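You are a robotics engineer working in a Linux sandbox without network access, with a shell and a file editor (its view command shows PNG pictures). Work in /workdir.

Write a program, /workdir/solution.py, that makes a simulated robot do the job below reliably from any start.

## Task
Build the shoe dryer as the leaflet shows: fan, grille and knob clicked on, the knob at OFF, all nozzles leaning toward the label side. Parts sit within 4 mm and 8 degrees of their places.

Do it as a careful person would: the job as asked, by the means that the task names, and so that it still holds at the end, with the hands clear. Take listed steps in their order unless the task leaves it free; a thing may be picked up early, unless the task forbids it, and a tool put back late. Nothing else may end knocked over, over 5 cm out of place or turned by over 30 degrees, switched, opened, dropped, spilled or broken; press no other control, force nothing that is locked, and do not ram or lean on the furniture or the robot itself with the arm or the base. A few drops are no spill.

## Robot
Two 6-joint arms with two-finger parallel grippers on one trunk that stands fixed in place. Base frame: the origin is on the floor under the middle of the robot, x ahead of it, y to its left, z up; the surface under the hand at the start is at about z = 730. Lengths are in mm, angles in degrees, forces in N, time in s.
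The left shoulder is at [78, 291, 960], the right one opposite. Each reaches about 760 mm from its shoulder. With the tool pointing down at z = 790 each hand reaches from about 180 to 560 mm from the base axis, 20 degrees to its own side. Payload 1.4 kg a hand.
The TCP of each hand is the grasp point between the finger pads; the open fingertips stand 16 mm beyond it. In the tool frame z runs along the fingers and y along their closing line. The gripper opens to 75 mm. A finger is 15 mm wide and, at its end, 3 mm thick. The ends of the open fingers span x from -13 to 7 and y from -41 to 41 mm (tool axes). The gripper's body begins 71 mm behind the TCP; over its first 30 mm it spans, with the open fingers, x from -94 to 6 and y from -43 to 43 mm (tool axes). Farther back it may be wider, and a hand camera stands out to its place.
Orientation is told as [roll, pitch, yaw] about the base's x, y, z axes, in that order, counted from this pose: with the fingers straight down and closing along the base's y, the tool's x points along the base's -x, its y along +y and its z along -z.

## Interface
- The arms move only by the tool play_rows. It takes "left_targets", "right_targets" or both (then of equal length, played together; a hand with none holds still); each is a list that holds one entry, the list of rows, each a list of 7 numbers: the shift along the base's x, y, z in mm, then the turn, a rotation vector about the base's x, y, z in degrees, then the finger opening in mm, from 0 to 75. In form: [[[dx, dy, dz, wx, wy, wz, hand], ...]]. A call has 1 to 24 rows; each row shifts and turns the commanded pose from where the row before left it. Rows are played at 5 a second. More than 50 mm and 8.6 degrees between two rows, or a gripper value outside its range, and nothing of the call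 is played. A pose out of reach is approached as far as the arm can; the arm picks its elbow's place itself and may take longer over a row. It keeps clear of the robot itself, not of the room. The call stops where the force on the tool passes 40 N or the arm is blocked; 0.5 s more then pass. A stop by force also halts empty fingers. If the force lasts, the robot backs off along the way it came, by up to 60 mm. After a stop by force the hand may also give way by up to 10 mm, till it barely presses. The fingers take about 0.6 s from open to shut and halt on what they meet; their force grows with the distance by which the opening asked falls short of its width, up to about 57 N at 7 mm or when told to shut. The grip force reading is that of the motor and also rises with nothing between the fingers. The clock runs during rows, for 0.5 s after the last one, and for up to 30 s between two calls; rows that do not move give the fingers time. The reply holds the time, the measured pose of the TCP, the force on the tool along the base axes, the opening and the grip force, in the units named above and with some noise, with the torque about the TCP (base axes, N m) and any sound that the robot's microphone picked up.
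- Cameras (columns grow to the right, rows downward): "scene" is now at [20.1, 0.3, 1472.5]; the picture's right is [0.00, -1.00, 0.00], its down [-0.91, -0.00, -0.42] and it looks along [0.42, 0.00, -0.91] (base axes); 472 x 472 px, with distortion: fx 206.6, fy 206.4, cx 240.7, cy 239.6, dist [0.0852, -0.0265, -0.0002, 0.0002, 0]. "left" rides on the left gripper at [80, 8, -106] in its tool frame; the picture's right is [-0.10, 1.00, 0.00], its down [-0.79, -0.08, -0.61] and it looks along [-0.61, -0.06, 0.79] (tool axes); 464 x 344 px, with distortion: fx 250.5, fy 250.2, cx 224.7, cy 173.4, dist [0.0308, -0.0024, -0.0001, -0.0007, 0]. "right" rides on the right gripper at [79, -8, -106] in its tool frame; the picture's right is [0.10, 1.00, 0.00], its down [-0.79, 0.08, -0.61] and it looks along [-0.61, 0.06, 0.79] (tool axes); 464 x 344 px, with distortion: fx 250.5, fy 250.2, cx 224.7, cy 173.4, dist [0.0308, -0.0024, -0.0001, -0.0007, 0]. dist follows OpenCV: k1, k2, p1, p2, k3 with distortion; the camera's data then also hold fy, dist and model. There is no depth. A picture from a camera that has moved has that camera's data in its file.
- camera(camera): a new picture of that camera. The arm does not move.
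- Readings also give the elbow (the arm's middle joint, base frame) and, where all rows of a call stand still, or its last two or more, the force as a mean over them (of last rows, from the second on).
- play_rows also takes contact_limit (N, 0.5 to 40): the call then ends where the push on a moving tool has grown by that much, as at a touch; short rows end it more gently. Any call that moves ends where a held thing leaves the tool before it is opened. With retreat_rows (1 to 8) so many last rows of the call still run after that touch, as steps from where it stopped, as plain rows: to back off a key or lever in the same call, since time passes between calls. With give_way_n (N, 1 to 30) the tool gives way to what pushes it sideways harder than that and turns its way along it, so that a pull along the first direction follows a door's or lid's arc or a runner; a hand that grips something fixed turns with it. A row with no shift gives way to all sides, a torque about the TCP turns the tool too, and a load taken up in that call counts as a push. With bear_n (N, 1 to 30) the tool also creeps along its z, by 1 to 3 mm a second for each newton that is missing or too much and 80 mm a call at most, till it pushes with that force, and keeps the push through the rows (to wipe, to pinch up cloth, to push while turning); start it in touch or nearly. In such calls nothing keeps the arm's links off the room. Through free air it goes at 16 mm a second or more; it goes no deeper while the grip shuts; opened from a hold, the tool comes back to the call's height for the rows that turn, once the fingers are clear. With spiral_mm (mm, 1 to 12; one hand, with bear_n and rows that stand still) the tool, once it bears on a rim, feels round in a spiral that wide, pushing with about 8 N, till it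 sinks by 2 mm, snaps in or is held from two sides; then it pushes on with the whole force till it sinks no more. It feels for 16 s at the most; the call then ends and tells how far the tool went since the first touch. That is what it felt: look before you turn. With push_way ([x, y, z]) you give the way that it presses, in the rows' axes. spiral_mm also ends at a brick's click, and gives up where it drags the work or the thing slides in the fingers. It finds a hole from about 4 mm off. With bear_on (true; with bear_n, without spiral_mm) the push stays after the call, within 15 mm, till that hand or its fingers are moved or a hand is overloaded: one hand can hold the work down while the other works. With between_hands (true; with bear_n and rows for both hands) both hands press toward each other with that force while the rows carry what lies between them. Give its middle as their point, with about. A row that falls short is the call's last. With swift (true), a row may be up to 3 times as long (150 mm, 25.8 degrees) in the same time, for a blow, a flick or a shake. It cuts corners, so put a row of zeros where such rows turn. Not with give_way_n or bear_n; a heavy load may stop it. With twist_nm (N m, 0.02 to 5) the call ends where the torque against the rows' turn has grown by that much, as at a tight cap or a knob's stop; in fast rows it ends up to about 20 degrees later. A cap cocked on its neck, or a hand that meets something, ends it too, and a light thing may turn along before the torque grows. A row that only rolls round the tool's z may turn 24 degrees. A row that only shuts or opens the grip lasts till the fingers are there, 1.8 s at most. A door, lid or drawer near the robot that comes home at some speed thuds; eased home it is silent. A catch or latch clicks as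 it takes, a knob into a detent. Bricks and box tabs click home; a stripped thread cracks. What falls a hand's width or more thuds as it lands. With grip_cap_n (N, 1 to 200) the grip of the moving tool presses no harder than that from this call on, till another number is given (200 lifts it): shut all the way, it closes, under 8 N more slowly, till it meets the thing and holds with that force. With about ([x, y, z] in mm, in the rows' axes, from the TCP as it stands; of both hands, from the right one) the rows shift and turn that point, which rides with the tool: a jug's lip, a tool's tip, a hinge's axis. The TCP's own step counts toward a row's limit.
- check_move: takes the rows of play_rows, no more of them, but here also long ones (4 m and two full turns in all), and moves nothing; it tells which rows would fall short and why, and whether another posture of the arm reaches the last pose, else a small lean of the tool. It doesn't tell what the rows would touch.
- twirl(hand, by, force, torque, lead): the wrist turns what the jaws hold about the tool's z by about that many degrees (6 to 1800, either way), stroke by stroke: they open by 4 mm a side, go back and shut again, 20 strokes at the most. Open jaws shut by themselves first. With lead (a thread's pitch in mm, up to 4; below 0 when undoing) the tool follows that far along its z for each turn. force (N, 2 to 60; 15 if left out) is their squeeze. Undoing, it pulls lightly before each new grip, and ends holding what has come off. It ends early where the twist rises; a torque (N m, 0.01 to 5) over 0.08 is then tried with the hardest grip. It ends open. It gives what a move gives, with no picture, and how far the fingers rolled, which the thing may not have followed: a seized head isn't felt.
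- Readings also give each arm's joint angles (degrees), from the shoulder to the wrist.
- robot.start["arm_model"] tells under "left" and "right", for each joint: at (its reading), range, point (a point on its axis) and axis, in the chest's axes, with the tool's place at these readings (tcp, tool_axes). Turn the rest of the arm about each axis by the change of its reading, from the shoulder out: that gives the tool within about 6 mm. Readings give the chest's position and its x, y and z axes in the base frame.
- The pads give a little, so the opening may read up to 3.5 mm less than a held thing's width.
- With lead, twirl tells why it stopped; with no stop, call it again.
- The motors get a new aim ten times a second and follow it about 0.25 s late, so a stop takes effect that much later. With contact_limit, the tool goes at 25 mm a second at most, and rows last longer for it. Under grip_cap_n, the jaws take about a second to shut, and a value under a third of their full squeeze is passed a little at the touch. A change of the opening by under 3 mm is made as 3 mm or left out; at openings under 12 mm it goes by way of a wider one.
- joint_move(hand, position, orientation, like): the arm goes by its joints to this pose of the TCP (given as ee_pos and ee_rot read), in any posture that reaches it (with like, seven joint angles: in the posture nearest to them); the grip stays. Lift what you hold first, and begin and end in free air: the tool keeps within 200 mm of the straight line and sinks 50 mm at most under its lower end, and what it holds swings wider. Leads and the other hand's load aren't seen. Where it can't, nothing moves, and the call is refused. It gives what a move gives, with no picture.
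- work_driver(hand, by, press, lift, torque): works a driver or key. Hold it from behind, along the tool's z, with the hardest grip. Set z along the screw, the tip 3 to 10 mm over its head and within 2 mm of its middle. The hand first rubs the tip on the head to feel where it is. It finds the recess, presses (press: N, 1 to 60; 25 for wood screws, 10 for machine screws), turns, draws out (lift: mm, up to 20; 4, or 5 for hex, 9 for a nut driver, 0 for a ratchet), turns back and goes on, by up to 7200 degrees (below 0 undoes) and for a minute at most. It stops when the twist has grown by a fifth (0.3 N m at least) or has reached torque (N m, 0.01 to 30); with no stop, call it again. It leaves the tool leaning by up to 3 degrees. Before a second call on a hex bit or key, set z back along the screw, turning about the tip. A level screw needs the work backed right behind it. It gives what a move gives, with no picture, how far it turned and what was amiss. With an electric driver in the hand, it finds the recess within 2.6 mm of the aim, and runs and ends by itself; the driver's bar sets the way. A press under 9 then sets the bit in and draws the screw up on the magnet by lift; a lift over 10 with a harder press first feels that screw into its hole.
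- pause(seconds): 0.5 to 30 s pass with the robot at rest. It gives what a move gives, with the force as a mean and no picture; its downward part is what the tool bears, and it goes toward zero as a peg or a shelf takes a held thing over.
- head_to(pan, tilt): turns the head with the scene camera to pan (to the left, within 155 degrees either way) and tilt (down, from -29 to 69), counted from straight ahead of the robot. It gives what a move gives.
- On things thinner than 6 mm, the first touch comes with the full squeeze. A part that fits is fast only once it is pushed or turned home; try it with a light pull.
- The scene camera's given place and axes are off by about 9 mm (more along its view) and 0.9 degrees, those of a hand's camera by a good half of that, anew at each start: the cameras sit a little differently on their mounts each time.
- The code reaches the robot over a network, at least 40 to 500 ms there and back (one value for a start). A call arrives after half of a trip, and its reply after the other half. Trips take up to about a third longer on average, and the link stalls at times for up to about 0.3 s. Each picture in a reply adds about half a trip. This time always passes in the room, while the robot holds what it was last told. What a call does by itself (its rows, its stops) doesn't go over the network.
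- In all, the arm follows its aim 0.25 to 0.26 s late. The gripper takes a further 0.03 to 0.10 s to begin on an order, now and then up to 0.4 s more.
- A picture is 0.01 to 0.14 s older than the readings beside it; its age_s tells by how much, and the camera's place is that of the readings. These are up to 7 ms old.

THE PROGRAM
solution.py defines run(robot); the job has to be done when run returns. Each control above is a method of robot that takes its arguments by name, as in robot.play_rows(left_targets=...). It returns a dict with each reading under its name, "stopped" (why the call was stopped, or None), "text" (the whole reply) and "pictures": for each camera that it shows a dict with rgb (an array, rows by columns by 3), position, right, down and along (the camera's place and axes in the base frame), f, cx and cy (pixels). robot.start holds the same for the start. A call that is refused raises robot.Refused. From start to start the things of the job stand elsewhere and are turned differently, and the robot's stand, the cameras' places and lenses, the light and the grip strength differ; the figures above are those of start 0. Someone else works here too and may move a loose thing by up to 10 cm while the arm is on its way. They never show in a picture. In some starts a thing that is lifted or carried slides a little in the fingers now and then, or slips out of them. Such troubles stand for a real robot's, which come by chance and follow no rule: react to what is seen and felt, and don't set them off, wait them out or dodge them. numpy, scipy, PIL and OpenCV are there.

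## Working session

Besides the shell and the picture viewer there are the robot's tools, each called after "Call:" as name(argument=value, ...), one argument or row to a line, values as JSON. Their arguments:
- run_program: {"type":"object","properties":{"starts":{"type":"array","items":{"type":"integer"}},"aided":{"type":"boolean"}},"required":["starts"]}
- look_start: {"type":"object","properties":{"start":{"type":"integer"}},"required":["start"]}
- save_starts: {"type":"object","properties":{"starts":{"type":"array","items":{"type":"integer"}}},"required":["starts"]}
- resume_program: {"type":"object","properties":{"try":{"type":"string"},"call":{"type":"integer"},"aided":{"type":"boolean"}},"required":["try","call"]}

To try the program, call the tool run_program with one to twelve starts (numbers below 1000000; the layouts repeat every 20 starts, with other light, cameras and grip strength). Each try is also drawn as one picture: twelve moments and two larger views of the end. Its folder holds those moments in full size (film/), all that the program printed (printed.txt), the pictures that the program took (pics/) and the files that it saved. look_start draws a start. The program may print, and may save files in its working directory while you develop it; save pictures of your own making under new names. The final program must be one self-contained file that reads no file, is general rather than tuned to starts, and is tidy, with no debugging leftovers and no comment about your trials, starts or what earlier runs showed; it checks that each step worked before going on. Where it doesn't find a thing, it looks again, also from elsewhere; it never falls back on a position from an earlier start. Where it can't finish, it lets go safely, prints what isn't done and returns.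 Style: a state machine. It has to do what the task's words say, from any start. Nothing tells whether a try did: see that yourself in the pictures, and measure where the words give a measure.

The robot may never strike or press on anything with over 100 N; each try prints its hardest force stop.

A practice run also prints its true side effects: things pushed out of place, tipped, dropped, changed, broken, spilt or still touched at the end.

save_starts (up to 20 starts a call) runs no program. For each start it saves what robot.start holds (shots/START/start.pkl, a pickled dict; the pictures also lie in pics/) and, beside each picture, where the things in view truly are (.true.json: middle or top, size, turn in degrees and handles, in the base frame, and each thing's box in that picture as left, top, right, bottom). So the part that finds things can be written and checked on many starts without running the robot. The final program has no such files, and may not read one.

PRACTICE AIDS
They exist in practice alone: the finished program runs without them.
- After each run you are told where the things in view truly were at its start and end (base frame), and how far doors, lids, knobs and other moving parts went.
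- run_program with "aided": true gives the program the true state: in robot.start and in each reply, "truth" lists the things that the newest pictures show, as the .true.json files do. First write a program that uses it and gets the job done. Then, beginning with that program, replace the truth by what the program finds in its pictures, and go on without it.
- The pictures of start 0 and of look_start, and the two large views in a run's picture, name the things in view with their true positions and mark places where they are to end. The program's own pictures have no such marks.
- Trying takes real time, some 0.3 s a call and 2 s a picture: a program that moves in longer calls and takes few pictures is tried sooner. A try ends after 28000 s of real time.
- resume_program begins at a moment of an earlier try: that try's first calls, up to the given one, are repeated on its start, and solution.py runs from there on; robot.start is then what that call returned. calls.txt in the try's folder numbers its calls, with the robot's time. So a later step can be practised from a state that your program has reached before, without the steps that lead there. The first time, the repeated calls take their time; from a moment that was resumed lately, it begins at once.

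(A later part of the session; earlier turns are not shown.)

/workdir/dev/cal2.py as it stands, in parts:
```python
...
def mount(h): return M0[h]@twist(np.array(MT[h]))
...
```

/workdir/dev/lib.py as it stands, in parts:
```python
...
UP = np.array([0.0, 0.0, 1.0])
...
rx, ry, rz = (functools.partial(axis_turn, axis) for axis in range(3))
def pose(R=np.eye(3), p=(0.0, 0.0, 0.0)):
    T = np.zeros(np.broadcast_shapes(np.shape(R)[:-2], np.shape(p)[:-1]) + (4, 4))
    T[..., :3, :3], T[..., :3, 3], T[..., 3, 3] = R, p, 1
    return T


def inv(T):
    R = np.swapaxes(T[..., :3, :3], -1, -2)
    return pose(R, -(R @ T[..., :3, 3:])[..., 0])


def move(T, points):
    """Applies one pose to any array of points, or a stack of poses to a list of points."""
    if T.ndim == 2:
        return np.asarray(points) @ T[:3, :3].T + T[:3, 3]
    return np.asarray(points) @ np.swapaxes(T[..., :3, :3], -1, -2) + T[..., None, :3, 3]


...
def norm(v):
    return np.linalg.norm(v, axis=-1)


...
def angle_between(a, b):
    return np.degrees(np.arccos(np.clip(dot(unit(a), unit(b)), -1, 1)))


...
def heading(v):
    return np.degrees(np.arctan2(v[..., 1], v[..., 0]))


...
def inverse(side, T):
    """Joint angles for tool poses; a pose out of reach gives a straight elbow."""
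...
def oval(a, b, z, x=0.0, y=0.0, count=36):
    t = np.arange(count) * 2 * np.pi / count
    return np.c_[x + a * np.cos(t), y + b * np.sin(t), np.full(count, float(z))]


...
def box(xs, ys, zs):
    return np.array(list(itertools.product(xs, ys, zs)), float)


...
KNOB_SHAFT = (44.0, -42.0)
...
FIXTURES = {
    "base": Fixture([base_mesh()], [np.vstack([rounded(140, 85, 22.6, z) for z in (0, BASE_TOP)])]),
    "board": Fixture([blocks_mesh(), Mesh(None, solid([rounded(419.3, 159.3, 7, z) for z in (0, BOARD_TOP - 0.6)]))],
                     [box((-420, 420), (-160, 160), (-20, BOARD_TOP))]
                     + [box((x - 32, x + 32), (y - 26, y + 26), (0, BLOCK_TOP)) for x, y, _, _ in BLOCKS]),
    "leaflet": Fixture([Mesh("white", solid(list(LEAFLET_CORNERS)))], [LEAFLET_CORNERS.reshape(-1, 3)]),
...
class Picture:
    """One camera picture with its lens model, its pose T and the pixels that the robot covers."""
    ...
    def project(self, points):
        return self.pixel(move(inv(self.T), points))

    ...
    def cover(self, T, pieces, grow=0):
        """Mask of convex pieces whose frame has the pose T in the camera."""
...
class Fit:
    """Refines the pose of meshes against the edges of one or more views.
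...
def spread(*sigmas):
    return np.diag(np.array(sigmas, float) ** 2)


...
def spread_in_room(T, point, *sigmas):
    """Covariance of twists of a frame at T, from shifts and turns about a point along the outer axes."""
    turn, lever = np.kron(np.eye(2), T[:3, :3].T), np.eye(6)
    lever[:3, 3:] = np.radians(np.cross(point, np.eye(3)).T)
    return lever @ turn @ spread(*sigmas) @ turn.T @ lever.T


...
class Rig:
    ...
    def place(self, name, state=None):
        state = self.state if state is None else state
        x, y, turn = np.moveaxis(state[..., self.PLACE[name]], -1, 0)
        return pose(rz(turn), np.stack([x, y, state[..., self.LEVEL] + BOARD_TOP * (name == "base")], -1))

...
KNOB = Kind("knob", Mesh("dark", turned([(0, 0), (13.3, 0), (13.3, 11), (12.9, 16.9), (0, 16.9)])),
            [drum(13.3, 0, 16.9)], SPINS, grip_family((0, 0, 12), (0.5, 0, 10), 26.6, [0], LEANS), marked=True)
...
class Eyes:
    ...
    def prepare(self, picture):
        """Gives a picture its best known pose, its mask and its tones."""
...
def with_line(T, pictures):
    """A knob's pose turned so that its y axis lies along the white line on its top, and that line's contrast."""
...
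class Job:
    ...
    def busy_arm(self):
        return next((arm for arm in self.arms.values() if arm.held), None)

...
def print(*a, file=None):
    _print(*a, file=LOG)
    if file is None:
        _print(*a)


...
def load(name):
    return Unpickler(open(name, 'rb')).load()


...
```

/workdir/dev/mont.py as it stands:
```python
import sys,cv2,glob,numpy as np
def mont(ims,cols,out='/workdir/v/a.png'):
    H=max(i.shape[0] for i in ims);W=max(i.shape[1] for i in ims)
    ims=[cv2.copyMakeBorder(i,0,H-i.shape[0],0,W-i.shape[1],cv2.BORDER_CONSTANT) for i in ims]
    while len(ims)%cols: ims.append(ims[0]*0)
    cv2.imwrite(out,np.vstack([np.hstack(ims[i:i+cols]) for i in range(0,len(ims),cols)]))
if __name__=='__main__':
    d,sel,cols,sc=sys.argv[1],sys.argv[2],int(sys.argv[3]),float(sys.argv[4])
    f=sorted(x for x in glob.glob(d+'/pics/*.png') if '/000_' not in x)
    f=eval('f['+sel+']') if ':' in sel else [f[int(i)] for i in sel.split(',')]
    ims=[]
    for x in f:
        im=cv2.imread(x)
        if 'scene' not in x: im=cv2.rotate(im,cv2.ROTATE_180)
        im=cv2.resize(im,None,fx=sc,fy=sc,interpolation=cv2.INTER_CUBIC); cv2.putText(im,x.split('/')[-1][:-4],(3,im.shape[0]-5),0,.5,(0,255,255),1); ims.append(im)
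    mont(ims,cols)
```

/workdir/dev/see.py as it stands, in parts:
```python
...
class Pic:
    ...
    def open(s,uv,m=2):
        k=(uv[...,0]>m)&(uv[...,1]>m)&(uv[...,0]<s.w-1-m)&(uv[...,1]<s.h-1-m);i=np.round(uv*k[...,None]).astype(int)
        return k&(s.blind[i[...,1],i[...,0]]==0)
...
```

```bash
cd /workdir && cat src/e_rig.py; cat src/z_dev.py; cat dev/t44.py; cat dev/ed.py
```

```text
# ---------------------------------------------------------------- calibration

TABLE_LEVEL = 730.0
MIDDLE_POSTURE = np.array([0.0, 30.0, 80.0, 70.0, 0.0, 0.0])
WANDER = np.array([0.08, 0.08, 0.12, 0.17, 0.17, 0.17])


def gravity_levers(side, q):
    """The hand's lever arms about the shoulder, the elbow and the two wrist joints, near 1 in size."""
    T, places, swing_axis = arm_chain(side, q)
    middle = T[..., :3, 3] - T[..., :3, :3] @ [40, 0, 100]
    axes = [rz(q[..., 0])[..., 1]] * 3 + [swing_axis]
    return np.stack([-np.cross(axis, middle - place)[..., 2] / scale
                     for axis, place, scale in zip(axes, places, (400, 300, 100, 70))], -1)


class Rig:
    """A Kalman filter for the arms' errors, the scene camera's error and the fixtures' places.

    Each arm has joint offsets, sag gains, play in the wrist, a twist of its root, a twist of its
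    hand, and further joint offsets that wander with the posture.
    """

    SIZE = 76
    ARM = {"left": slice(0, 30), "right": slice(30, 60)}
    SCENE = slice(60, 66)
    LEVEL = 66
    PLACE = {"base": slice(67, 70), "board": slice(70, 73), "leaflet": slice(73, 76)}
    ARM_GUESS = np.r_[np.zeros(6), 0.5, 0, 0.4, 0.2, 0.12, 0.12, 0, 0, 0, 0, -0.8, 0, np.zeros(12)]
    ARM_DOUBT = np.r_[0.7, 0.7, 0.9, 2.5, 2.5, 2.5, 0.3, 0.4, 0.4, 0.4, 0.1, 0.1,
                      4, 3, 4, 0.35, 0.6, 0.1, 1, 1, 1, 0.2, 0.2, 0.1, WANDER]
    PLACE_DOUBT = np.array([14.0, 14.0, 3.0])

    def __init__(self, start):
        self.state = np.r_[self.ARM_GUESS, self.ARM_GUESS, np.zeros(6), TABLE_LEVEL, np.tile([3000.0, 0, 0], 3)]
        self.doubt = spread(*self.ARM_DOUBT, *self.ARM_DOUBT, 5, 5, 10, 0.6, 0.6, 0.6, 1.5, *np.tile(self.PLACE_DOUBT, 3))
        self.last_joints = {side: np.full(6, 1e3) for side in SIDE}
        self.told_mount = {side: inv(read_pose(start, side)) @ Picture(side, start["pictures"][side]).told for side in SIDE}
        self.mount = dict(self.told_mount)

    def put(self, name, place):
        """Sets a fixture's x, y and heading anew, with the doubt of a rough search."""
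        where = self.PLACE[name]
        self.state[where] = place
        self.doubt[where, :] = self.doubt[:, where] = 0
        self.doubt[where, where] = spread(*self.PLACE_DOUBT)

    def loosen(self, name, shift):
        """Allows for a fixture having been nudged by about so many mm."""
        where = self.PLACE[name]
        self.doubt[where, where] += spread(shift, shift, shift / 2.5)

    @property
    def level(self):
        return self.state[self.LEVEL]

    def place(self, name, state=None):
        state = self.state if state is None else state
        x, y, turn = np.moveaxis(state[..., self.PLACE[name]], -1, 0)
        return pose(rz(turn), np.stack([x, y, state[..., self.LEVEL] + BOARD_TOP * (name == "base")], -1))

    def _memory(self, side, q):
        return np.exp(-norm((q - self.last_joints[side]) * [1, 1, 1, 0.5, 0.4, 0.3]) / 25)

    def _ends(self, side, arm):
        """The twists before and after the chain of joints. In a middle posture the offsets hardly shift the tool."""
        shift = forward(side, MIDDLE_POSTURE + arm[..., :6])[..., :3, 3] - forward(side, MIDDLE_POSTURE)[:3, 3]
        root = pose(p=arm_root(side))
        return shifted(root @ twist(arm[..., 12:18]) @ inv(root), -shift), twist(arm[..., 18:24])

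    def _give(self, side, q, arm):
        """The joints' errors that depend on the posture."""
        levers = gravity_levers(side, q + arm[..., :6])
        give = arm[..., 24:] * self._memory(side, q)[..., None]
        give[..., 1:5] += arm[..., 6:10] * levers
        give[..., 3:5] += arm[..., 10:12] * np.tanh(8 * levers[..., 2:])
        return give

    def tool(self, side, q, state=None):
        """The tool's true pose at these joint readings."""
        arm = (self.state if state is None else state)[..., self.ARM[side]]
        root, hand = self._ends(side, arm)
        return root @ forward(side, q + arm[..., :6] + self._give(side, q, arm)) @ hand

    def aim(self, side, T, rough=False):
        """The joint readings at which the tool truly has the pose T."""
        arm = self.state[self.ARM[side]]
        root, hand = self._ends(side, arm)
        q = inverse(side, inv(root) @ T @ inv(hand)) - arm[:6]
        return q if rough else q - self._give(side, q - self._give(side, q, arm), arm)

    def reach(self, side, T):
        """Rough joint readings for tool poses, and the degrees left to a limit, as read or truly."""
        q = self.aim(side, T, rough=True)
        return q, np.minimum(joint_room(q), joint_room(q + self.state[self.ARM[side]][:6]))

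    def links(self, side, q):
        """Spheres round the arm's links at these joint readings."""
        arm = self.state[self.ARM[side]]
        centres, radii = arm_beads(side, q + arm[:6])
        return move(self._ends(side, arm)[0], centres), radii

    def camera(self, picture, state=None):
        state = self.state if state is None else state
        if picture.camera == "scene":
            return picture.told @ twist(state[..., self.SCENE])
        return self.tool(picture.camera, picture.joints, state) @ self.mount[picture.camera]

    def fit_mount(self, side, pictures, rng=None):
        """Finds where a hand's camera sits from the fingers in its pictures; with rng, from scratch."""
        opening = round(float(np.median([picture.opening for picture in pictures])), 1)
        fingers, bare = [finger_mesh(opening)], [copy.copy(picture) for picture in pictures]
        for picture in bare:
            picture.blind = np.zeros_like(picture.blind)
        told, doubt = inv(self.told_mount[side]), spread(6, 4, 7, 0.4, 0.4, 0.4)
        start = search_pose(bare[0], fingers, told, doubt, rng) if rng else inv(self.mount[side])
        fit = Fit([(picture, np.eye(4), (), 0.03) for picture in bare], fingers, start, doubt,
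                  (6, 4, 3, 2), told, finger_outline(opening))
        if fit.quality > 0.5:
            self.mount[side] = inv(fit.T)
        return fit.quality > 0.5

    def drift(self, picture):
        """Lets the wandering offsets fade as the arm has moved to this picture's posture."""
        if picture.camera in SIDE:
            where = slice(self.ARM[picture.camera].stop - 6, self.ARM[picture.camera].stop)
            kept = min(self._memory(picture.camera, picture.joints), 0.97)
            self.state[where] *= kept
            self.doubt[where, :] *= kept
            self.doubt[:, where] *= kept
            self.doubt[where, where] += (1 - kept ** 2) * spread(*WANDER)
            self.last_joints[picture.camera] = picture.joints

    def observe(self, picture, name, others, rng):
        """Learns from a fixture in a picture. Tells whether it was where expected, or None if out of view."""
        states = self.state + np.vstack([np.zeros(self.SIZE), 0.01 * np.eye(self.SIZE)])
        seen = inv(self.camera(picture, states)) @ self.place(name, states)
        slopes = untwist(inv(seen[0]) @ seen[1:]).T / 0.01
        coarse = 3 if picture.camera == "scene" or name == "leaflet" else 1
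        meshes, T = FIXTURES[name].meshes, seen[0]
        sample = Match(picture, meshes[:1], T, 2, others, spacing=6)
        if len(sample.points) < 20:
            return None
        noise = spread_about(sample.points.mean(0), *coarse * np.array([0.3, 0.3, 0.4, 0.1, 0.1, 0.07]))
        doubt = slopes @ self.doubt @ slopes.T + noise
        pull = sample.slopes(T)
        blur = np.sqrt(np.percentile(dot(pull @ doubt, pull), 90))
        start = search_pose(picture, meshes[:1], T, 2 * doubt, rng) if blur > 1.5 else T
        fit = Fit([(picture, np.eye(4), others, 0.01)], meshes, start, doubt, (6, 4, 3, 2, 2), T)
        change = untwist(inv(T) @ fit.T)
        surprise = change @ np.linalg.solve(doubt, change)
        self.note = name, fit.count, *np.round([fit.quality, surprise, blur], 2).tolist()  # DEV
        if fit.count < 30:
            return None
        if fit.quality < 0.45 or surprise > 45:
            return False
        gain = self.doubt @ slopes.T @ np.linalg.inv(doubt)
        self.state += gain @ change
        self.doubt -= gain @ (doubt - fit.doubt) @ gain.T
        self.doubt = (self.doubt + self.doubt.T) / 2
        return True


# ---------------------------------------------------------------- the table seen from above

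PLAN_STEP = 4.0
PLAN_X = np.arange(100, 1000, PLAN_STEP)
PLAN_Y = np.arange(-760, 760, PLAN_STEP)


def plan_points(z):
    x, y = np.meshgrid(PLAN_X, PLAN_Y, indexing="ij")
    return np.dstack([x, y, z + 0 * x])


def search_plan(picture, tone, z, patches, turns):
    """Place and heading at which weighted level polygons suit a tone of the picture best."""
    uv = picture.project(plan_points(z))
    plan = ((picture.sample(tone, uv) - 0.5) * picture.sees(uv)).astype(np.float32)
    half = int(max(norm(polygon[:, :2]).max() for polygon, _ in patches) / PLAN_STEP) + 1
    best = (-np.inf,)
    for turn in turns:
        pattern = np.zeros((2 * half + 1,) * 2, np.float32)
        for polygon, weight in patches:
            corners = (polygon @ rz(turn).T)[:, 1::-1] / PLAN_STEP + half
            cv2.fillConvexPoly(pattern, np.round(corners * 8).astype(np.int32), weight, shift=3)
        _, score, _, (column, row) = cv2.minMaxLoc(cv2.filter2D(plan, -1, pattern, borderType=cv2.BORDER_CONSTANT))
        best = max(best, (score, PLAN_X[row], PLAN_Y[column], turn))
    return np.array(best[1:])


def search_base(picture, level):
    holes = [(oval(20, 15, 0, *at), -5) for at in LARGE_SOCKETS] + [(oval(15, 12, 0, *at), -5) for at in SMALL_SOCKETS]
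    patches = [(rounded(172, 117, 40, 0), -1.5), (rounded(144, 89, 23, 0), 0), (rounded(136, 81, 20, 0), 1),
               (oval(21, 21, 0, *WELL), -2), *holes]
    whiteness = picture.tones["white"] * ramp(picture.bright, 0.6, 0.9)
    return search_plan(picture, whiteness, level + BOARD_TOP + BASE_TOP, patches, np.arange(-180, 180, 3))


def search_board(picture, level):
    patches = [(rounded(450, 190, 5, 0), 1), (rounded(420, 160, 5, 0), -1), (rounded(390, 130, 5, 0), 0)]
    patches += [(rounded(32, 26, 3, 0, x, y), 2) for x, y, _, _ in BLOCKS]
    wood = 0.5 + (picture.tones["wood"] - 0.5) * (1 - picture.tones["white"]) * (1 - picture.tones["dark"])
    return search_plan(picture, wood, level + BOARD_TOP + 4, patches, np.r_[-110:-69:2, 70:111:2])


def search_table(picture, level, board):
    """The space over the table, whose top is taken as the hull of the wood near the board."""
    points = plan_points(level)
    uv = picture.project(points)
    wood = ndimage.binary_opening((picture.sample(picture.tones["wood"], uv) > 0.6) & picture.sees(uv), np.ones((3, 3)))
    near = (abs(move(inv(board), points)[..., :2]) < BOARD_SIZE + (260, 400)).all(-1)
    top = np.vstack([points[wood & near], move(board, box((-450, 450), (-180, 180), [0]))])
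    corners = cv2.boxPoints(cv2.minAreaRect(top[:, :2].astype(np.float32)))
    return Hull(np.array([(x, y, z) for x, y in corners for z in (level - 50, level + 500)]))


def search_leaflet(picture, level):
    patches = [(rounded(50, 245, 2, 0, 15), -1.5), (rounded(35, 212, 2, 0, 35), 1)]
    paper = 0.5 + (picture.tones["white"] - picture.tones["wood"]) / 2
    return search_plan(picture, paper, level, patches, np.arange(-24, 25, 2))
# DEV{
SHOTS = []


def show(picture, items, label):
    sc = 2
    im = (255 * (picture.raw[..., ::-1] / 255.) ** .7).astype(np.uint8)
    im = cv2.resize(im, None, fx=sc, fy=sc, interpolation=cv2.INTER_CUBIC)
    for meshes, T in items:
        M = Match(picture, meshes, T, 2, [(m, U) for ms, U in items if ms is not meshes for m in ms[:1]], spacing=4)
        uv = (picture.pixel(move(T, M.points)) + .5) * sc - .5
        for u, o in zip(uv, (abs(M.miss(T)) < 1) & (M.weight > .15)):
            cv2.circle(im, (int(round(u[0])), int(round(u[1]))), 1, (0, 255, 0) if o else (0, 0, 255), -1)
    if picture.camera != 'scene':
        im = cv2.rotate(im, cv2.ROTATE_180)
    label = '%03d %s' % (len(SHOTS), label)
    cv2.putText(im, label, (4, 24), 0, .9, (0, 255, 255), 2)
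    print('    shot', label, file=LOG)
    if ROBOT: cv2.imwrite('dbg_%03d.jpg' % len(SHOTS), im)
    SHOTS.append(label)


import copyreg, pickle, re, os, time
np.set_printoptions(precision=2, suppress=True, linewidth=200)


def kind_named(name):
    return next(k for k in globals().values() if isinstance(k, Kind) and k.name == name)


copyreg.pickle(Kind, lambda k: (kind_named, (k.name,)))


class Counted:
    def __init__(self, robot, calls=0):
        self.robot, self.calls, self.start, self.Refused = robot, calls, robot.start, robot.Refused

    def __getattr__(self, name):
        if name.startswith('__') or name == 'robot':

        def call(**kw):
            self.calls += 1
            self.last = getattr(self.robot, name)(**kw)
            return self.last
        return call

    def __reduce__(self):
        return the_robot, (self.calls,)


ROBOT = []


def the_robot(calls):
    if ROBOT:
        ROBOT[0].calls = calls
        return ROBOT[0]


class Log:
    def write(self, text):
        if ROBOT:
            with open('log.txt', 'a') as f:
                f.write(text)


LOG = Log()
_print = print


def print(*a, file=None):
    _print(*a, file=LOG)
    if file is None:
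        _print(*a)


def strip(pictures):
    out = [copy.copy(p) for p in pictures]
    for p in out:
        p.image = p.tones = p.bright = None
    return out


def revive(pictures, white):
    for p in pictures:
        p.image = cv2.GaussianBlur(p.raw.astype(np.float32), (0, 0), .7)
        p.shade(white[p.camera])
    return pictures


def save(obj, name):
    import sys
    module = sys.modules.setdefault(__name__, type(sys)(__name__))
    module.__dict__.update({k: v for k, v in globals().items() if not k.startswith('__')})
    pickle.dump(obj, open(name, 'wb'))


def note(job):
    robot = ROBOT[0]
    print(robot.calls, job.state.name, max(a.reply['time_s'] for a in job.arms.values()), file=LOG)
    if job.state.name in ('FIND', 'CHOOSE', 'INSERT', 'PUT_DOWN', 'INSPECT'):
        twin = copy.copy(job)
        twin.refused, twin.pictures = None, strip(job.pictures)
        for a in job.arms.values():
            a.reply = {k: v for k, v in a.reply.items() if k != 'pictures'}
        save(twin, 'state%d.pkl' % robot.calls)


def dump(job, pictures):
    save((job.world, job.eyes.white, strip(pictures)), 'find%d.pkl' % ROBOT[0].calls)


class Unpickler(pickle.Unpickler):
    def find_class(self, module, name):
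        return globals()[name] if name in globals() and not module.startswith(('numpy', 'scipy', 'builtins')) else super().find_class(module, name)


def load(name):
    return Unpickler(open(name, 'rb')).load()


def resumed(robot):
    ROBOT[:] = [robot]
    name, *more = open('/workdir/dev/resume.txt').read().split() or ['']
    if name and robot.start['time_s'] > 0:
        job = load('/workdir/runs/' + name)
        job.refused = robot.Refused
        revive(job.pictures, job.eyes.white)
        if more:
            exec(open('/workdir/dev/' + more[0]).read(), dict(globals(), job=job))
        else:
            job.run()
        return True
# DEV}
from t36 import *
from mont import mont
import lib,json,glob
job=lib.load('/workdir/runs/034_start11/state516.pkl');rig=job.rig
fs=sorted(glob.glob('/workdir/runs/034_start11/pics/*right.png'),key=lambda f:int(f.split('/')[-1].split('_')[0]))
print([f[-14:-10] for f in fs])
ims=[]
for i in eval(sys.argv[1]):
    f=fs[i];d=json.load(open(f[:-4]+'.json'));d['rgb']=cv2.imread(f)[...,::-1];p=Picture('right',d);p.postures={};p.opening=30;p.joints=inverse('right',p.told@inv(rig.told_mount['right']));job.eyes.prepare(p)
    B=rig.place('base');fit=Fit([(p,inv(p.T),[],.01)],FIXTURES['base'].meshes,B,spread(3,3,3,1,1,1));print(fit.quality)
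    for z in (60,76.9):
        g=np.arange(-45,45,.2);x,y=np.meshgrid(g,-g);P=move(fit.T,np.dstack([x+44,y-42,0*x+z]));im=p.sample(p.raw[...,::-1].copy(),p.project(P))
        cv2.line(im,(225,0),(225,449),(0,0,255));cv2.line(im,(0,225),(449,225),(0,0,255));ims.append(im)
mont(ims,4)
def sub(f,a,b,n=1):
    f='/workdir/src/'+f if '/' not in f else f
    s=open(f).read(); assert s.count(a)>=1,(f,a); assert n==0 or s.count(a)==n,(f,a,s.count(a)); open(f,'w').write(s.replace(a,b))
def between(f,a,b,new):
    f='/workdir/src/'+f if '/' not in f else f
    s=open(f).read(); i=s.index(a); j=s.index(b,i+len(a)) if b else len(s); open(f,'w').write(s[:i]+new+s[j:])
```

```bash
cd /workdir && ls runs/034_start11 | head -30; ls runs/034_start11/*.pkl; grep -n -i "knob\|line" runs/034_start11/log.txt | head -60; cat src/b_mesh.py | sed -n 1,132p
```

```text
calls.txt
dbg_000.jpg
dbg_001.jpg
dbg_002.jpg
dbg_003.jpg
dbg_004.jpg
dbg_005.jpg
dbg_006.jpg
dbg_007.jpg
dbg_008.jpg
dbg_009.jpg
dbg_010.jpg
dbg_011.jpg
dbg_012.jpg
dbg_013.jpg
dbg_014.jpg
dbg_015.jpg
dbg_016.jpg
dbg_017.jpg
dbg_018.jpg
dbg_019.jpg
dbg_020.jpg
dbg_021.jpg
dbg_022.jpg
dbg_023.jpg
dbg_024.jpg
dbg_025.jpg
dbg_026.jpg
dbg_027.jpg
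dbg_028.jpg
runs/034_start11/find1110.pkl
runs/034_start11/find1173.pkl
runs/034_start11/find1237.pkl
runs/034_start11/state1018.pkl
runs/034_start11/state1048.pkl
runs/034_start11/state1069.pkl
runs/034_start11/state1091.pkl
runs/034_start11/state1110.pkl
runs/034_start11/state1130.pkl
runs/034_start11/state1154.pkl
runs/034_start11/state1173.pkl
runs/034_start11/state1195.pkl
runs/034_start11/state1218.pkl
runs/034_start11/state1237.pkl
runs/034_start11/state1257.pkl
runs/034_start11/state1279.pkl
runs/034_start11/state1303.pkl
runs/034_start11/state1337.pkl
runs/034_start11/state1362.pkl
runs/034_start11/state141.pkl
runs/034_start11/state168.pkl
runs/034_start11/state206.pkl
runs/034_start11/state228.pkl
runs/034_start11/state284.pkl
runs/034_start11/state305.pkl
runs/034_start11/state342.pkl
runs/034_start11/state365.pkl
runs/034_start11/state483.pkl
runs/034_start11/state516.pkl
runs/034_start11/state540.pkl
runs/034_start11/state620.pkl
runs/034_start11/state624.pkl
runs/034_start11/state642.pkl
runs/034_start11/state691.pkl
runs/034_start11/state717.pkl
runs/034_start11/state824.pkl
runs/034_start11/state927.pkl
runs/034_start11/state997.pkl
229:   knob 0.7 [('right', [334.0, -205.0, 741.0], 0), ('right', [448.0, -123.0, 801.0], 0)]
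231:    refit knob True 44 0.97 [ 0.1 -0.  -0.5 -0.1 -1.1 -0. ]
232:    shot 017 knob
233:    line 2.16 4.0
243:    refit knob True 51 0.69 [ 0.4 -0.6  0.   0.1 -0.7  0. ]
244:    shot 018 knob
245:    line 2.11 0.5
252:    line 1.91 2.1
256:    line 1.38 -1.6
264:    line 1.37 1.4
280:    line 1.35 0.1
299:    line 1.41 0.5
319:    line 1.35 0.0
338:    line 1.39 -0.3
359:    line 1.39 -0.5
378:    line 1.36 -0.1
401:INSERT: the knob does not go in
404:    line 1.37 -0.5
408:    line 1.33 -0.4
417:    line 1.32 0.5
445:    refit knob True 25 0.91 [-0.5  0.3  0.8 -0.1 -0.2  0. ]
446:    shot 029 knob
447:    line 1.63 -3.1
448:   seated knob [-1.   0.6 -3.1] [ 0.2 -0.1 -2.5]
# ---------------------------------------------------------------- meshes


def oval(a, b, z, x=0.0, y=0.0, count=36):
    t = np.arange(count) * 2 * np.pi / count
    return np.c_[x + a * np.cos(t), y + b * np.sin(t), np.full(count, float(z))]


def rounded(a, b, radius, z, x=0.0, y=0.0, count=7):
    t = np.linspace(0, np.pi / 2, count)
    corners = [np.c_[sx * (a - radius) + radius * np.cos(t + k * np.pi / 2),
                     sy * (b - radius) + radius * np.sin(t + k * np.pi / 2)]
               for k, (sx, sy) in enumerate([(1, 1), (-1, 1), (-1, -1), (1, -1)])]
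    return np.c_[np.vstack(corners) + [x, y], np.full(4 * count, float(z))]


def box(xs, ys, zs):
    return np.array(list(itertools.product(xs, ys, zs)), float)


def loft(rings):
    """Triangles between successive rings; they face outward where the rings rise."""
    A, B = np.array(rings[:-1]), np.array(rings[1:])
    A1, B1 = np.roll(A, -1, 1), np.roll(B, -1, 1)
    return np.concatenate([np.stack([A, A1, B1], 2), np.stack([A, B1, B], 2)]).reshape(-1, 3, 3)


def solid(rings):
    first, last = (np.broadcast_to(ring.mean(0), ring.shape) for ring in (rings[0], rings[-1]))
    return loft([first, *rings, last])


def turned(profile):
    return loft([oval(radius, radius, z) for radius, z in profile])


def plate(outer, holes):
    """A level face between a convex outline and convex holes."""
    points = np.vstack([outer, *holes])
    owner = np.concatenate([np.full(len(ring), i) for i, ring in enumerate([outer, *holes])])
    faces = Delaunay(points[:, :2]).simplices
    low, high = owner[faces].min(1), owner[faces].max(1)
    return points[faces[(low == 0) | (low != high)]]


class Mesh:
    """A triangle surface of one colour, which can tell its visible edges.

    Between the two heights given as vague, it only sketches the real shape.
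    """

    def __init__(self, colour, *patches, vague=(0, 0)):
        self.colour, self.vague = colour, vague
        tris = np.concatenate(patches)
        normals = np.cross(tris[:, 1] - tris[:, 0], tris[:, 2] - tris[:, 0])
        self.keep = norm(normals) > 1e-7
        self.tris, self.normals = tris[self.keep], unit(normals[self.keep])
        corners = self.tris.reshape(-1, 3)
        _, self.first, faces = np.unique(np.round(corners, 4) + 0.0, axis=0, return_index=True, return_inverse=True)
        self.verts = corners[self.first]
        faces = faces.reshape(-1, 3)
        edges = np.sort(np.stack([faces, np.roll(faces, -1, 1)], 2).reshape(-1, 2), 1)
        order = np.lexsort(edges.T)
        shared = np.flatnonzero((edges[order][1:] == edges[order][:-1]).all(1))
        self.edges = edges[order][shared]
        self.sides = np.c_[order[shared], order[shared + 1]] // 3
        self.sharp = dot(*self.normals[self.sides.T]) < 0.5
        self.centre = (self.verts.min(0) + self.verts.max(0)) / 2
        self.radius = norm(self.verts - self.centre).max()

    def hides(self, eye, points, slack=2.0):
        """Which points lie behind the surface as seen from the eye."""
        rays, to_centre = points - eye, self.centre - eye
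        length = norm(rays)
        near = np.flatnonzero(norm(np.cross(rays, to_centre)) < self.radius * length)
        hidden = np.zeros(len(points), bool)
        if len(near):
            tris = self.tris[dot(self.normals, eye - self.tris[:, 0]) > 1e-3] - eye
            dual = np.cross(np.roll(tris, -1, 1), np.roll(tris, -2, 1))
            dual = (dual / dot(dual[:, 0], tris[:, 0])[:, None, None]).astype(np.float32)
            a, b, c = (rays[near].astype(np.float32) @ dual[:, k].T for k in range(3))
            limit = (length / (length - slack))[near, None]
            hidden[near] = ((np.minimum(np.minimum(a, b), c) >= 0) & (a + b + c > limit)).any(1)
        return hidden

    def outline(self, eye, step):
        """Points on the visible edges, step radians apart; their normals; which are silhouette."""
        front = (dot(self.normals, eye - self.tris[:, 0]) > 0)[self.sides]
        rim = front[:, 0] != front[:, 1]
        chosen = np.flatnonzero(rim | (self.sharp & front.all(1)))
        A, B = self.verts[self.edges[chosen].T]
        across = np.cross(unit(A - eye), unit(B - eye))
        ends = np.cumsum(norm(across))
        marks = np.arange(step / 2, ends[-1], step)
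        i = np.searchsorted(ends, marks)
        share = ((ends[i] - marks) / norm(across)[i])[:, None]
        points, normals = A[i] * share + B[i] * (1 - share), unit(across[i])
        normals *= np.sign(dot(normals, self.normals[self.sides[chosen[i]]].sum(1)))[:, None]
        seen = ~self.hides(eye, points + 0.25 * normals)
        self.last = self.edges[chosen[i]][seen], share[seen]  # DEV
        return points[seen], normals[seen], rim[chosen[i]][seen]


class Hull:
    """A convex solid for clearance tests."""

    def __init__(self, points):
        hull = ConvexHull(points)
        self.verts = hull.points[hull.vertices]
        ways = unit(box(*[(-1, 0, 1)] * 3)[np.arange(27) != 13])
        for normal in hull.equations[:, :3]:
            if (ways @ normal).max() < 0.985:
                ways = np.vstack([ways, normal])
        self.ways = ways.T.astype(np.float32)
        self.extents = (self.verts @ self.ways).max(0).astype(np.float32)

    def distance(self, points):
        return (points.astype(np.float32) @ self.ways - self.extents).max(-1)


def beads(start, end, radius, step):
    """A row of spheres, each as x, y, z and radius."""
    start, end = np.array(start, float), np.array(end, float)
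    centres = np.linspace(start, end, int(np.ceil(norm(end - start) / step)) + 1)
    return np.c_[centres, np.full(len(centres), float(radius))]


def bead_sheet(first, last, radius, step):
    """Spheres over the strip between two segments."""
    sides = np.array([first, last], float)
    count = int(np.ceil(norm(sides[1] - sides[0]).max() / step)) + 1
    return np.vstack([beads(a, b, radius, step) for a, b in np.linspace(sides[0], sides[1], count)])
```

```bash
cd /workdir && grep -n "^[0-9]* [A-Z_]* " runs/034_start11/log.txt | sed -n 20,40p; ls runs/034_start11/pics | grep right.png | tr '\n' ' '; cat dev/t36.py | head -12; cat dev/t14.py | head -20; ls runs/034_start11 | grep -v "dbg_\|pkl"
```

```text
20:    refit fan True 46 0.66 [ 2.4 -0.4  0.   0.1 -0.  -0. ]
21:    shot 001 fan
22:    width 10.7 11.8 [-1.3 -3.1 -1.2 -0.8  0.3  0.2]
23:      creep 25.0 [0. 0. 0.] [0. 0. 0.] 6.7 [-0.1  0.5  0.9]
24:      creep 24.7 [-0.1  0.1  0. ] [-0. -0.  0.] 12.1 [ 0.1  1.5 -1.4]
25:      creep 23.1 [2.1 4.5 0. ] [ 1.  -0.5 -0. ] 0.0 [-1.7 -1.7 -0.2]
26:      creep 15.4 [0.1 1.4 0. ] [ 0.1 -0.1 -0. ] 0.0 [ 0.4 -0.5 -1.1]
27:      creep 9.3 [-0.8 -0.5  0. ] [-0.  0. -0.] 0.0 [ 1.5  4.5 -1.6]
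28:    hold 25 0.54 [0.54, 0.59, 0.75] [-0.5  0.3  0.3 -0.6 -0.5  0.2]
29:168 CARRY 360.5
30:168 INSERT 360.5
31:    hold 28 0.84 [0.84] [-0.4  0.   0.2 -0.1 -0.5  0. ]
32:    base [(True, 'base', 234, 0.88, 4.92, 2.62)]
33:    shot 002 hover
34:      creep 4.0 [1.  0.3 0. ] [-0.3  0.5  0. ] 0.0 [-0.5 -1.   0.1]
35:      creep 15.0 [0.5 0.3 0. ] [-0.2  0.3  0. ] 3.2 [0.5 0.9 1. ]
36:      creep 10.2 [-1.6 -1.4  0. ] [-0.5  0.6 -0. ] 0.0 [1.2 0.3 0.3]
37:      creep 2.0 [ 0.4 -0.3  0. ] [-0.5  0.7 -0. ] 0.0 [ 0.  -0.5  1.4]
38:    hold 27 0.27 [0.27, 0.25, 0.22, 0.21, 0.11] [ 0.1 -0.   0.2  0.  -0.1 -0. ]
39:    base [(True, 'base', 240, 0.86, 1.79, 1.52)]
40:    shot 003 hover
1066_right.png 1073_right.png 1080_right.png 1083_right.png 1090_right.png 1110_right.png 1161_right.png 1224_right.png 1240_right.png 1249_right.png 1257_right.png 1260_right.png 1280_right.png 1293_right.png 1296_right.png 1348_right.png 1358_right.png 1365_right.png 1368_right.png 1373_right.png 1399_right.png 1406_right.png 1417_right.png 1424_right.png 1427_right.png 1445_right.png 181_right.png 197_right.png 205_right.png 208_right.png 213_right.png 246_right.png 253_right.png 261_right.png 269_right.png 272_right.png 276_right.png 289_right.png 306_right.png 328_right.png 335_right.png 342_right.png 349_right.png 353_right.png 358_right.png 388_right.png 395_right.png 405_right.png 411_right.png 414_right.png 420_right.png 432_right.png 448_right.png 464_right.png 480_right.png 498_right.png 513_right.png 534_right.png 536_right.png 542_right.png 568_right.png 684_right.png 690_right.png 697_right.png 700_right.png 709_right.png 712_right.png 716_right.png 747_right.png from t22 import *
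def setup(rig,white):
    w=World(rig);w.parts=[Part(s.kind) for st in leaflet_steps() for s in st];w.parts.sort(key=lambda p:KINDS.index(p.kind))
    e=Eyes(None,w,{},np.random.default_rng(0));e.white=white;return w,e
def report(w,s):
    th=[t for t in truth(s) if t['name'] in KN]
    for p in w.parts:
        if p.T is None: print('  MISSING',p.kind.name);continue
        v=move(p.T,p.kind.verts);c=p.centre
        t=min([t for t in th if KN[t['name']] is p.kind],key=lambda t:norm(t['centre']-c),default=None)
        if t is None: print('  no truth',p.kind.name,c);continue
        tilt=angle_between(p.T[:3,2],UP);d=abs(tilt-t['tilt']);d=min(d,abs(180-tilt-t['tilt'])) if 'tube' in t['name'] or 'filter' in t['name'] else d
from sh import *
def truth(s):
    th=[]
    for c in ('scene','left','right'):
        for t in json.load(open(f'/workdir/shots/{s%20}/pics/000_{c}.true.json'))['things']:
            if not any(u['name']==t['name'] and u['centre']==t['centre'] for u in th): th.append(t)
    return th
def about(c):
    A=np.eye(6);A[:3,3:]=np.radians(np.array([[0,-c[2],c[1]],[c[2],0,-c[0]],[-c[1],c[0],0]]));return A
if __name__=='__main__':
  ALL={}
  for run in ('012_start3','012_start8','012_start16','012_start19'):
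    rig,white,P=load_survey(run);rng=np.random.default_rng(0);O=[]
    for i,p in enumerate(P):
        for n in ('base','board'):
            T=inv(p.T)@rig.place(n);ms=FIXTURES[n].meshes[:1];oth=[(FIXTURES['base'].meshes[0],inv(p.T)@rig.place('base'))] if n=='board' else []
            M=Match(p,ms,T,2,oth)
            if len(M.points)<(80 if n=='board' else 120) and p.camera!='scene': continue
            A=about(M.points.mean(0));D=A@spread(4,4,4,.7,.7,.7)@A.T
            f=Fit([(p,np.eye(4),oth,.01)],ms,search_pose(p,ms,T,D,rng),D,(8,6,4,3,2,2),T)
calls.txt
film
film.png
log.txt
pics
printed.txt
solution.py
```

```bash
cd /workdir && grep "^[0-9]" runs/034_start11/log.txt | sed -n 14,30p; head -c 700 src/a_geometry.py; cat > dev/t45.py <<'E'
from t36 import *
from mont import mont
import lib,json,glob
from scipy.optimize import least_squares
job=lib.load('/workdir/runs/034_start11/state365.pkl');rig=job.rig
hold=job.busy_arm.held;print(hold.part.kind.name)
KNOB_LINE=box(np.linspace(-1.05,1.05,4),np.linspace(1.35,12.35,17),[0])
def line_turn(picture,T):
    v,u=np.nonzero(picture.cover(inv(picture.T)@T,[oval(11,11,KNOB.height)])>picture.blind)
    pixels,light=np.c_[u,v],picture.bright[v,u]
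    def misfit(x):
        spots=picture.project(move(T@pose(rz(x[2]),(x[0],x[1],KNOB.height)),KNOB_LINE))
        model=np.c_[np.exp(-0.5*(norm(pixels[:,None]-spots)/x[3])**2).sum(1),np.ones(len(u))]
        return np.r_[(model@np.linalg.lstsq(model,light,rcond=None)[0]-light)/0.05,x[:2]]
    r=least_squares(misfit,[0,0,0,1.2],loss='soft_l1',x_scale=[1,1,5,.5]);return r.x,r.cost/len(u),len(u)
for n in (328,335,342,349,353,358,388,395,405,411,414,420,432,448,464,480,498,513,534,536,542,568):
    f=f'/workdir/runs/034_start11/pics/{n}_right.png';d=json.load(open(f[:-4]+'.json'));d['rgb']=cv2.imread(f)[...,::-1];p=Picture('right',d);p.postures={};p.opening=26 if n<560 else 32;p.joints=inverse('right',p.told@inv(rig.told_mount['right']));job.eyes.prepare(p)
    if n<400: continue
    B=rig.place('base');bf=Fit([(p,inv(p.T),[],.01)],FIXTURES['base'].meshes,B,spread(3,3,3,1,1,1))
    back=inv(rig.mount['right'])
    if n<560:
        fit=Fit([(p,back,(),.01)],KNOB.meshes,hold.T,spread_in_room(hold.T,(0,0,12),1.5,.4,1.5,1,3,1));T=p.T@back@fit.T
    else:
        T=bf.T@pose(p=(*KNOB_SHAFT,60));fit=Fit([(p,inv(p.T),(),.01)],KNOB.meshes,T,spread(1,1,2,1,1,1));T=fit.T
    T=with_line(T,[p])[0];x,c,m=line_turn(p,T)
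    print(n,round(bf.quality,2),round(fit.quality,2),'rays',round(heading((inv(bf.T)@T)[:3,0]),1),'bar',round(heading((inv(bf.T)@T)[:3,0])+x[2],1),x.round(2),round(c,2),m,angle_between(move(inv(T),p.T[:3,3]),UP).round())
E
cd dev && python3 t45.py
```

```text
305 INSERT 580.6
341 CHECK 641.5
342 CHOOSE 641.5
345 PICK 647.7
365 CARRY 677.1
365 INSERT 677.1
482 RECOVER 855.5
483 CARRY 855.5
483 INSERT 855.5
515 CHECK 905.2
516 CHOOSE 905.2
519 PICK 911.3
540 CARRY 943.7
540 INSERT 943.7
619 CHECK 1083.7
620 CHOOSE 1083.7
623 PICK 1091.0
"""Builds the shoe dryer in the order of its leaflet.

Both arms are first calibrated against their own fingers, the dryer base and the work board. Parts
are found by fitting their shapes to the pictures, regripped on the table where no single grip can
bring them home, lined up by sight and pressed in by feel. Lengths are in mm, angles in degrees.
"""
import collections
import contextlib
import copy
import enum
import functools
import itertools

import cv2
import numpy as np
from scipy import ndimage
from scipy.interpolate import CubicSpline
from scipy.spatial import ConvexHull, Delaunay
from scipy.spatial.transform import Rotation

# ---------------------------------------------------------knob
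405 0.88 0.68 rays -46.4 bar -51.3 [-0.54  0.47 -4.86  1.42] 0.05 954 32.0
411 0.79 0.96 rays -43.9 bar -50.1 [-0.72  0.09 -6.2   1.38] 0.11 964 32.0
414 0.83 1.0 rays -0.8 bar -6.5 [-0.68 -0.09 -5.72  1.18] 0.34 957 32.0
420 0.81 0.99 rays 1.8 bar -4.9 [-0.79 -0.09 -6.68  1.16] 0.36 955 32.0
432 0.79 0.99 rays -0.1 bar -6.4 [-0.75 -0.08 -6.3   1.18] 0.31 958 32.0
448 0.8 1.0 rays -0.3 bar -7.4 [-0.85 -0.06 -7.09  1.17] 0.35 962 32.0
464 0.78 0.99 rays -0.9 bar -7.5 [-0.77 -0.06 -6.58  1.19] 0.31 961 32.0
480 0.78 0.98 rays -1.4 bar -7.8 [-0.75 -0.08 -6.44  1.21] 0.31 965 32.0
498 0.8 0.99 rays -1.4 bar -7.2 [-0.69 -0.09 -5.85  1.21] 0.33 953 32.0
513 0.78 0.97 rays -0.9 bar -7.1 [-0.73 -0.08 -6.23  1.17] 0.27 951 32.0
534 0.83 1.0 rays -1.6 bar -7.3 [-0.68 -0.1  -5.68  1.16] 0.33 956 32.0
536 0.87 1.0 rays -2.1 bar -7.2 [-0.6  -0.11 -5.11  1.17] 0.36 949 32.0
542 0.8 1.0 rays -0.4 bar -6.0 [-0.68 -0.15 -5.64  1.15] 0.37 958 32.0
568 0.83 0.91 rays -3.5 bar -7.8 [-0.52 -0.27 -4.26  1.2 ] 0.18 779 25.0
```

```bash
cd /workdir && cat src/j_plan.py; cat dev/x2.py; grep -n "BLOCKS\|HOLES\|SOCKET\|WELL\|LIFT\|BACK_OFF" src/c_fixtures.py src/g_world.py | head -30
```

```text
# ---------------------------------------------------------------- choosing grips

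BACK_OFF = pose(p=(0, 0, -38))
LIFT = 25.0
Leg = collections.namedtuple("Leg", "side grip width source target final cost")


def free_spots(world, solids, count):
    """Places on the board, well apart, that have the most room and lie at a handy distance."""
    spots = move(world.rig.place("board"), box(np.arange(-370, 371, 20), np.arange(-120, 121, 20), [BOARD_TOP]))
    standing = [solid for solid in solids if solid[2] is not FIXTURES["board"].hulls[0]]
    merit, chosen = world.room(spots[:, None] + 9 * UP, np.zeros(1), standing, floor=0) - abs(spots[:, 0] - 340) / 8, []
    while len(chosen) < count:
        chosen.append(spots[merit.argmax()])
        merit[norm(spots - chosen[-1]) < 75] -= 100
    return np.array(chosen)


class Route:
    """The cheapest chain of grips that takes a part to its goal, resting it on the board between them.

    Place 0 is where the part lies, place 1 its goal. A hold replaces the first grip. Clearances
    are tested only for the grips that the cheapest chain would use.
    """

    REGRIP = 7.0

    def __init__(self, world, part, goal, depth, hold=None, shunned=()):
        self.world, self.kind, self.depth, self.hold = world, part.kind, depth, hold
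        self.solids = world.solids([part])
        self.grips, self.widths, self.grip_costs = part.kind.grips, part.kind.widths, part.kind.grip_costs
        if hold:
            self.grips = np.concatenate([self.grips, inv(hold.T)[None]])
            self.widths, self.grip_costs = np.r_[self.widths, hold.width], np.r_[self.grip_costs, 0]
        self.handles = self.kind.twins[:, None] @ self.grips
        self.places, self.place_costs = np.array([goal if hold else part.T, goal]), np.array([np.inf, 0])
        self.costs = np.stack([self._reach_costs(T, True) for T in self.places])
        self.costs[1] += self._sight_costs()
        for side, tool in shunned:
            step = step_between(self.places[:, None, None] @ self.handles, tool)
            self.costs[:, :, list(SIDE).index(side)] += 4 * np.exp(-(norm(step * [1, 1, 1, 0.7, 0.7, 0.7]) / 20) ** 2)
        self.tested = np.zeros(self.costs.shape, bool)
        self.leg = self._search()
        if self.leg is None or self.leg.cost > self.REGRIP + 2:
            self._add_resting_places()
            self.leg = self._search()

    def _reach_costs(self, place, allowed):
        """By twin, arm and grip: how awkward the arm's posture is at a place."""
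        costs = np.full((len(self.handles), 2, len(self.grips)), np.inf)
        tools = place @ self.handles
        allowed = allowed & (tools[..., 2, 2] < 0.1)
        for arm, side in enumerate(SIDE):
            q, room = self.world.rig.reach(side, tools[allowed])
            awkward = (np.maximum(14 - room, 0) / 9) ** 2 + (q[:, 4] / 70) ** 2 + (q[:, 5] / 130) ** 2
            costs[:, arm][allowed] = np.where(room > 3, awkward, np.inf)
        return costs

    def _sight_costs(self):
        """By arm and grip: how badly the hand's camera sees the part's underside meet its seat."""
        cameras = np.array([self.grips @ self.world.rig.mount[side] for side in SIDE])
        ray = move(inv(cameras), [[0, 0, -8.0]])[..., 0, :]
        off_axis, steep = angle_between(ray, UP), angle_between(cameras[..., :3, 3], UP)
        return 3 * ramp(off_axis, 22, 36) + 3 * ramp(steep, 30, 10) + 3 * ramp(steep, 65, 88)

    def _add_resting_places(self):
        world, kind, board = self.world, self.kind, self.world.rig.place("board")
        standing = [solid for solid in self.solids if solid[2] is not FIXTURES["board"].hulls[0]]
        chosen = free_spots(world, self.solids, 12)
        places, costs, place_costs = [self.places], [self.costs], [self.place_costs]
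        spheres = gripper_spheres(self.widths + PICK_GAP)
        for number, rest in enumerate(kind.rests):
            lowest = [(move(rest @ handles, spheres[..., :3])[..., 2] - spheres[..., 3]).min(-1) for handles in self.handles]
            spins = len(kind.twins) > 4 and abs(rest[2, 2]) > 0.99
            tries = (pose(p=chosen)[:, None] @ SPINS[:1 if spins else None] @ rest).reshape(-1, 4, 4)
            skin = move(tries, kind.skin)
            gaps = world.room(skin, np.zeros(len(kind.skin)), standing, floor=0)
            fits = (gaps > 18) & (abs(move(inv(board), skin)[..., :2]) < BOARD_SIZE - 8).all((1, 2))
            places.append(tries[fits])
            costs += [self._reach_costs(T, np.array(lowest) > 2)[None] for T in tries[fits]]
            place_costs.append(self.REGRIP + 3 * (number > 0) + 6 * (number > 2) + 2 * ramp(gaps[fits], 50, 18))
        self.places, self.costs, self.place_costs = map(np.concatenate, (places, costs, place_costs))
        self.tested = np.concatenate([self.tested, np.zeros(self.costs[2:].shape, bool)])

    def _test(self, place, through):
        """Adds the cost of tight clearance to the untested grips at a place that look best."""
        ranked = np.where(self.tested[place], np.inf, self.costs[place] + through)
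        best = np.argsort(ranked, None)[:24]
        twins, arms, grips = np.unravel_index(best[np.isfinite(ranked.flat[best])], ranked.shape)
        lift, gap = (self.depth + LIFT, RELEASE_GAP) if place == 1 else (LIFT, PICK_GAP)
        for arm, side in enumerate(SIDE):
            twin, grip = twins[arms == arm], grips[arms == arm]
            if len(grip):
                tools = self.places[place] @ self.handles[twin, grip]
                tools = np.concatenate([tools, tools @ BACK_OFF, shifted(tools, lift * UP)])
                _, room = self.world.rig.reach(side, tools)
                gaps = self.world.clearance(side, tools, np.tile(self.widths[grip] + gap, 3), self.solids).reshape(3, -1)
                room = room.reshape(3, -1).min(0)
                free = (room > 1) & (gaps.min(0) > 0.5) & (gaps[1] > 6)
                eyes = (tools[len(grip):2 * len(grip)] @ self.world.rig.mount[side])[:, :3, 3]
                top = move(self.places[place], self.kind.centre) + (8 + self.depth * (place == 1)) * UP
                tight = 2.2 * ramp(gaps.min(0), 9, 0) ** 2 + 3 * ramp(room, 10, 1) + 3 * ~self.world.in_sight(eyes, top, self.solids)
                self.costs[place, twin, arm, grip] += np.where(free, tight, np.inf)
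                self.tested[place, twin, arm, grip] = True

    def _chain(self, via):
        """The cheapest chain as (place, arm, grip, next place) with its cost, and what each hold costs from there."""
        to_go = np.where(np.arange(len(via)) == 1, 0, np.inf)
        for _ in range(4):
            holding = (via + to_go[:, None, None]).min(0)
            picking = via + self.grip_costs + holding
            to_go[2:] = picking[2:].min((1, 2)) + self.place_costs[2:]
        if self.hold:
            arm = list(SIDE).index(self.hold.side)
            picking[0] = np.inf
            picking[0, arm, -1] = holding[arm, -1]
        chain, place, cost = [], 0, picking[0].min()
        while place != 1 and np.isfinite(cost) and len(chain) < 6:
            arm, grip = np.unravel_index(picking[place].argmin(), picking[place].shape)
            chain.append((place, arm, grip, (via[:, arm, grip] + to_go).argmin()))
            place = chain[-1][3]
        return chain, cost, holding

    def _search(self):
        via = self.costs.min(1)
        for _ in range(400):
            chain, cost, holding = self._chain(via)
            if not chain:
                return None
            stops = [(place, self.costs[place, :, arm, grip].argmin(), arm, grip)
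                     for source, arm, grip, target in chain for place in (source, target)]
            untested = [stop for stop in stops[bool(self.hold):] if not self.tested[stop]]
            if not untested:
                (source, first, arm, grip), (target, second, _, _) = stops[:2]
                self.chain = [(list(SIDE)[a], np.round(self.places[p][:3, 3]).tolist(), round(float(angle_between(-(self.places[p] @ self.handles[t, g])[:3, 2], UP)))) for p, t, a, g in stops]  # DEV
                return Leg(list(SIDE)[arm], self.grips[grip], self.widths[grip], self.places[source] @ self.kind.twins[first],
                           self.places[target] @ self.kind.twins[second], target == 1, cost)
            for place, _, arm, grip in untested:
                through = np.minimum(holding, cost) + self.grip_costs
                through[arm, grip] = -100
                self._test(place, through)
                via[place] = self.costs[place].min(0)
        return None
arm,seat,hands=job.busy_arm,job.seat,job.hands
target=job.leg.target
twin = inv(job.rig.place("base") @ seat.T) @ target
arm.travel(shifted(target, (seat.depth + LIFT) * UP) @ inv(arm.held.T))
def seen(tag):
    pic=job.eyes.see_hold(arm,.7,.3,.7,1,2,1);H=arm.held.T;back=inv(job.rig.mount[arm.side])
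    B=inv(pic.T)@job.rig.place('base');scr=[hands._held_screen(arm),*job.eyes.screens(pic,['base'])]
    f=Fit([(pic,np.eye(4),scr,.01)],FIXTURES['base'].meshes,B,spread(3,3,3,1,1,1))
    rel=inv(f.T@seat.T@twin)@back@H
    Rr=(job.rig.place('base')@seat.T@twin)[:3,:3]
    print(tag,'read',((move(arm.tool,point)-move(goal,point))@view).round(1),'seen',(Rr@rel[:3,3]@view).round(1),(Rr@untwist(rel)[3:]@view).round(1),round(f.matches[0][2],2))
    show(pic,[(seat.kind.meshes,back@H),(FIXTURES['base'].meshes,f.T)],tag)
for k,a in enumerate([(-2,0),(-2.5,0.5),(0,0)]):
    goal, point = hands._hover(arm, seat, twin)
    view = rz(heading(move(goal, point) - (goal @ job.rig.mount[arm.side])[:3, 3]))
    seen('hover')
    aside=view@(*a,0);g=shifted(goal,aside)
    arm.creep(shifted(g, (seat.catch + 7) * UP), point=point);seen('over')
    p = Plunge(arm, g, point);p.sink(seat.catch + 3);seen('sunk');p.push(3);p.push(5);seen('5N');p.ease();seen('1N')
    if not p.rise(seat.depth+6): print('stuck');break
    seen('risen')
src/c_fixtures.py:72:LARGE_SOCKETS = [(-55.0, 45.0), (55.0, 45.0)]
src/c_fixtures.py:73:SMALL_SOCKETS = [(-108.0, -40.0), (108.0, -40.0)]
src/c_fixtures.py:74:SOCKET_DEPTH = 16.0
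src/c_fixtures.py:75:WELL = (-32.0, -38.0)
src/c_fixtures.py:76:WELL_RIM = BASE_TOP + 4.8
src/c_fixtures.py:85:             for a, b, places in ((22.2, 17.2, LARGE_SOCKETS), (17.2, 13.7, SMALL_SOCKETS)) for x, y in places]
src/c_fixtures.py:86:    holes.append([oval(r, r, z, *WELL) for r, z in ((25.5, BASE_TOP), (25.5, WELL_RIM), (23, WELL_RIM), (23, 20))])
src/c_fixtures.py:96:BLOCKS = [(side * x, -35.0, a, b) for side in (-1, 1) for x, a, b in ((230.0, 13.8, 10.3), (340.0, 18.9, 13.9))]
src/c_fixtures.py:101:    for x, y, a, b in BLOCKS:
src/c_fixtures.py:117:HOLES = [oval(26, 26, BASE_TOP + 2, *at) for at in (WELL, *LARGE_SOCKETS, *SMALL_SOCKETS)]
src/c_fixtures.py:122:                     + [box((x - 32, x + 32), (y - 26, y + 26), (0, BLOCK_TOP)) for x, y, _, _ in BLOCKS]),
src/g_world.py:32:        near = (abs(on_board[..., 1] - BLOCKS[0][1]) < 25)
src/g_world.py:33:        for x, y, a, b in BLOCKS:
src/g_world.py:85:    from_well, height = norm(points[:, :2] - WELL), points[:, 2]
src/g_world.py:86:    rim = np.maximum(abs(from_well - 24) - 1.5, height - WELL_RIM)
```

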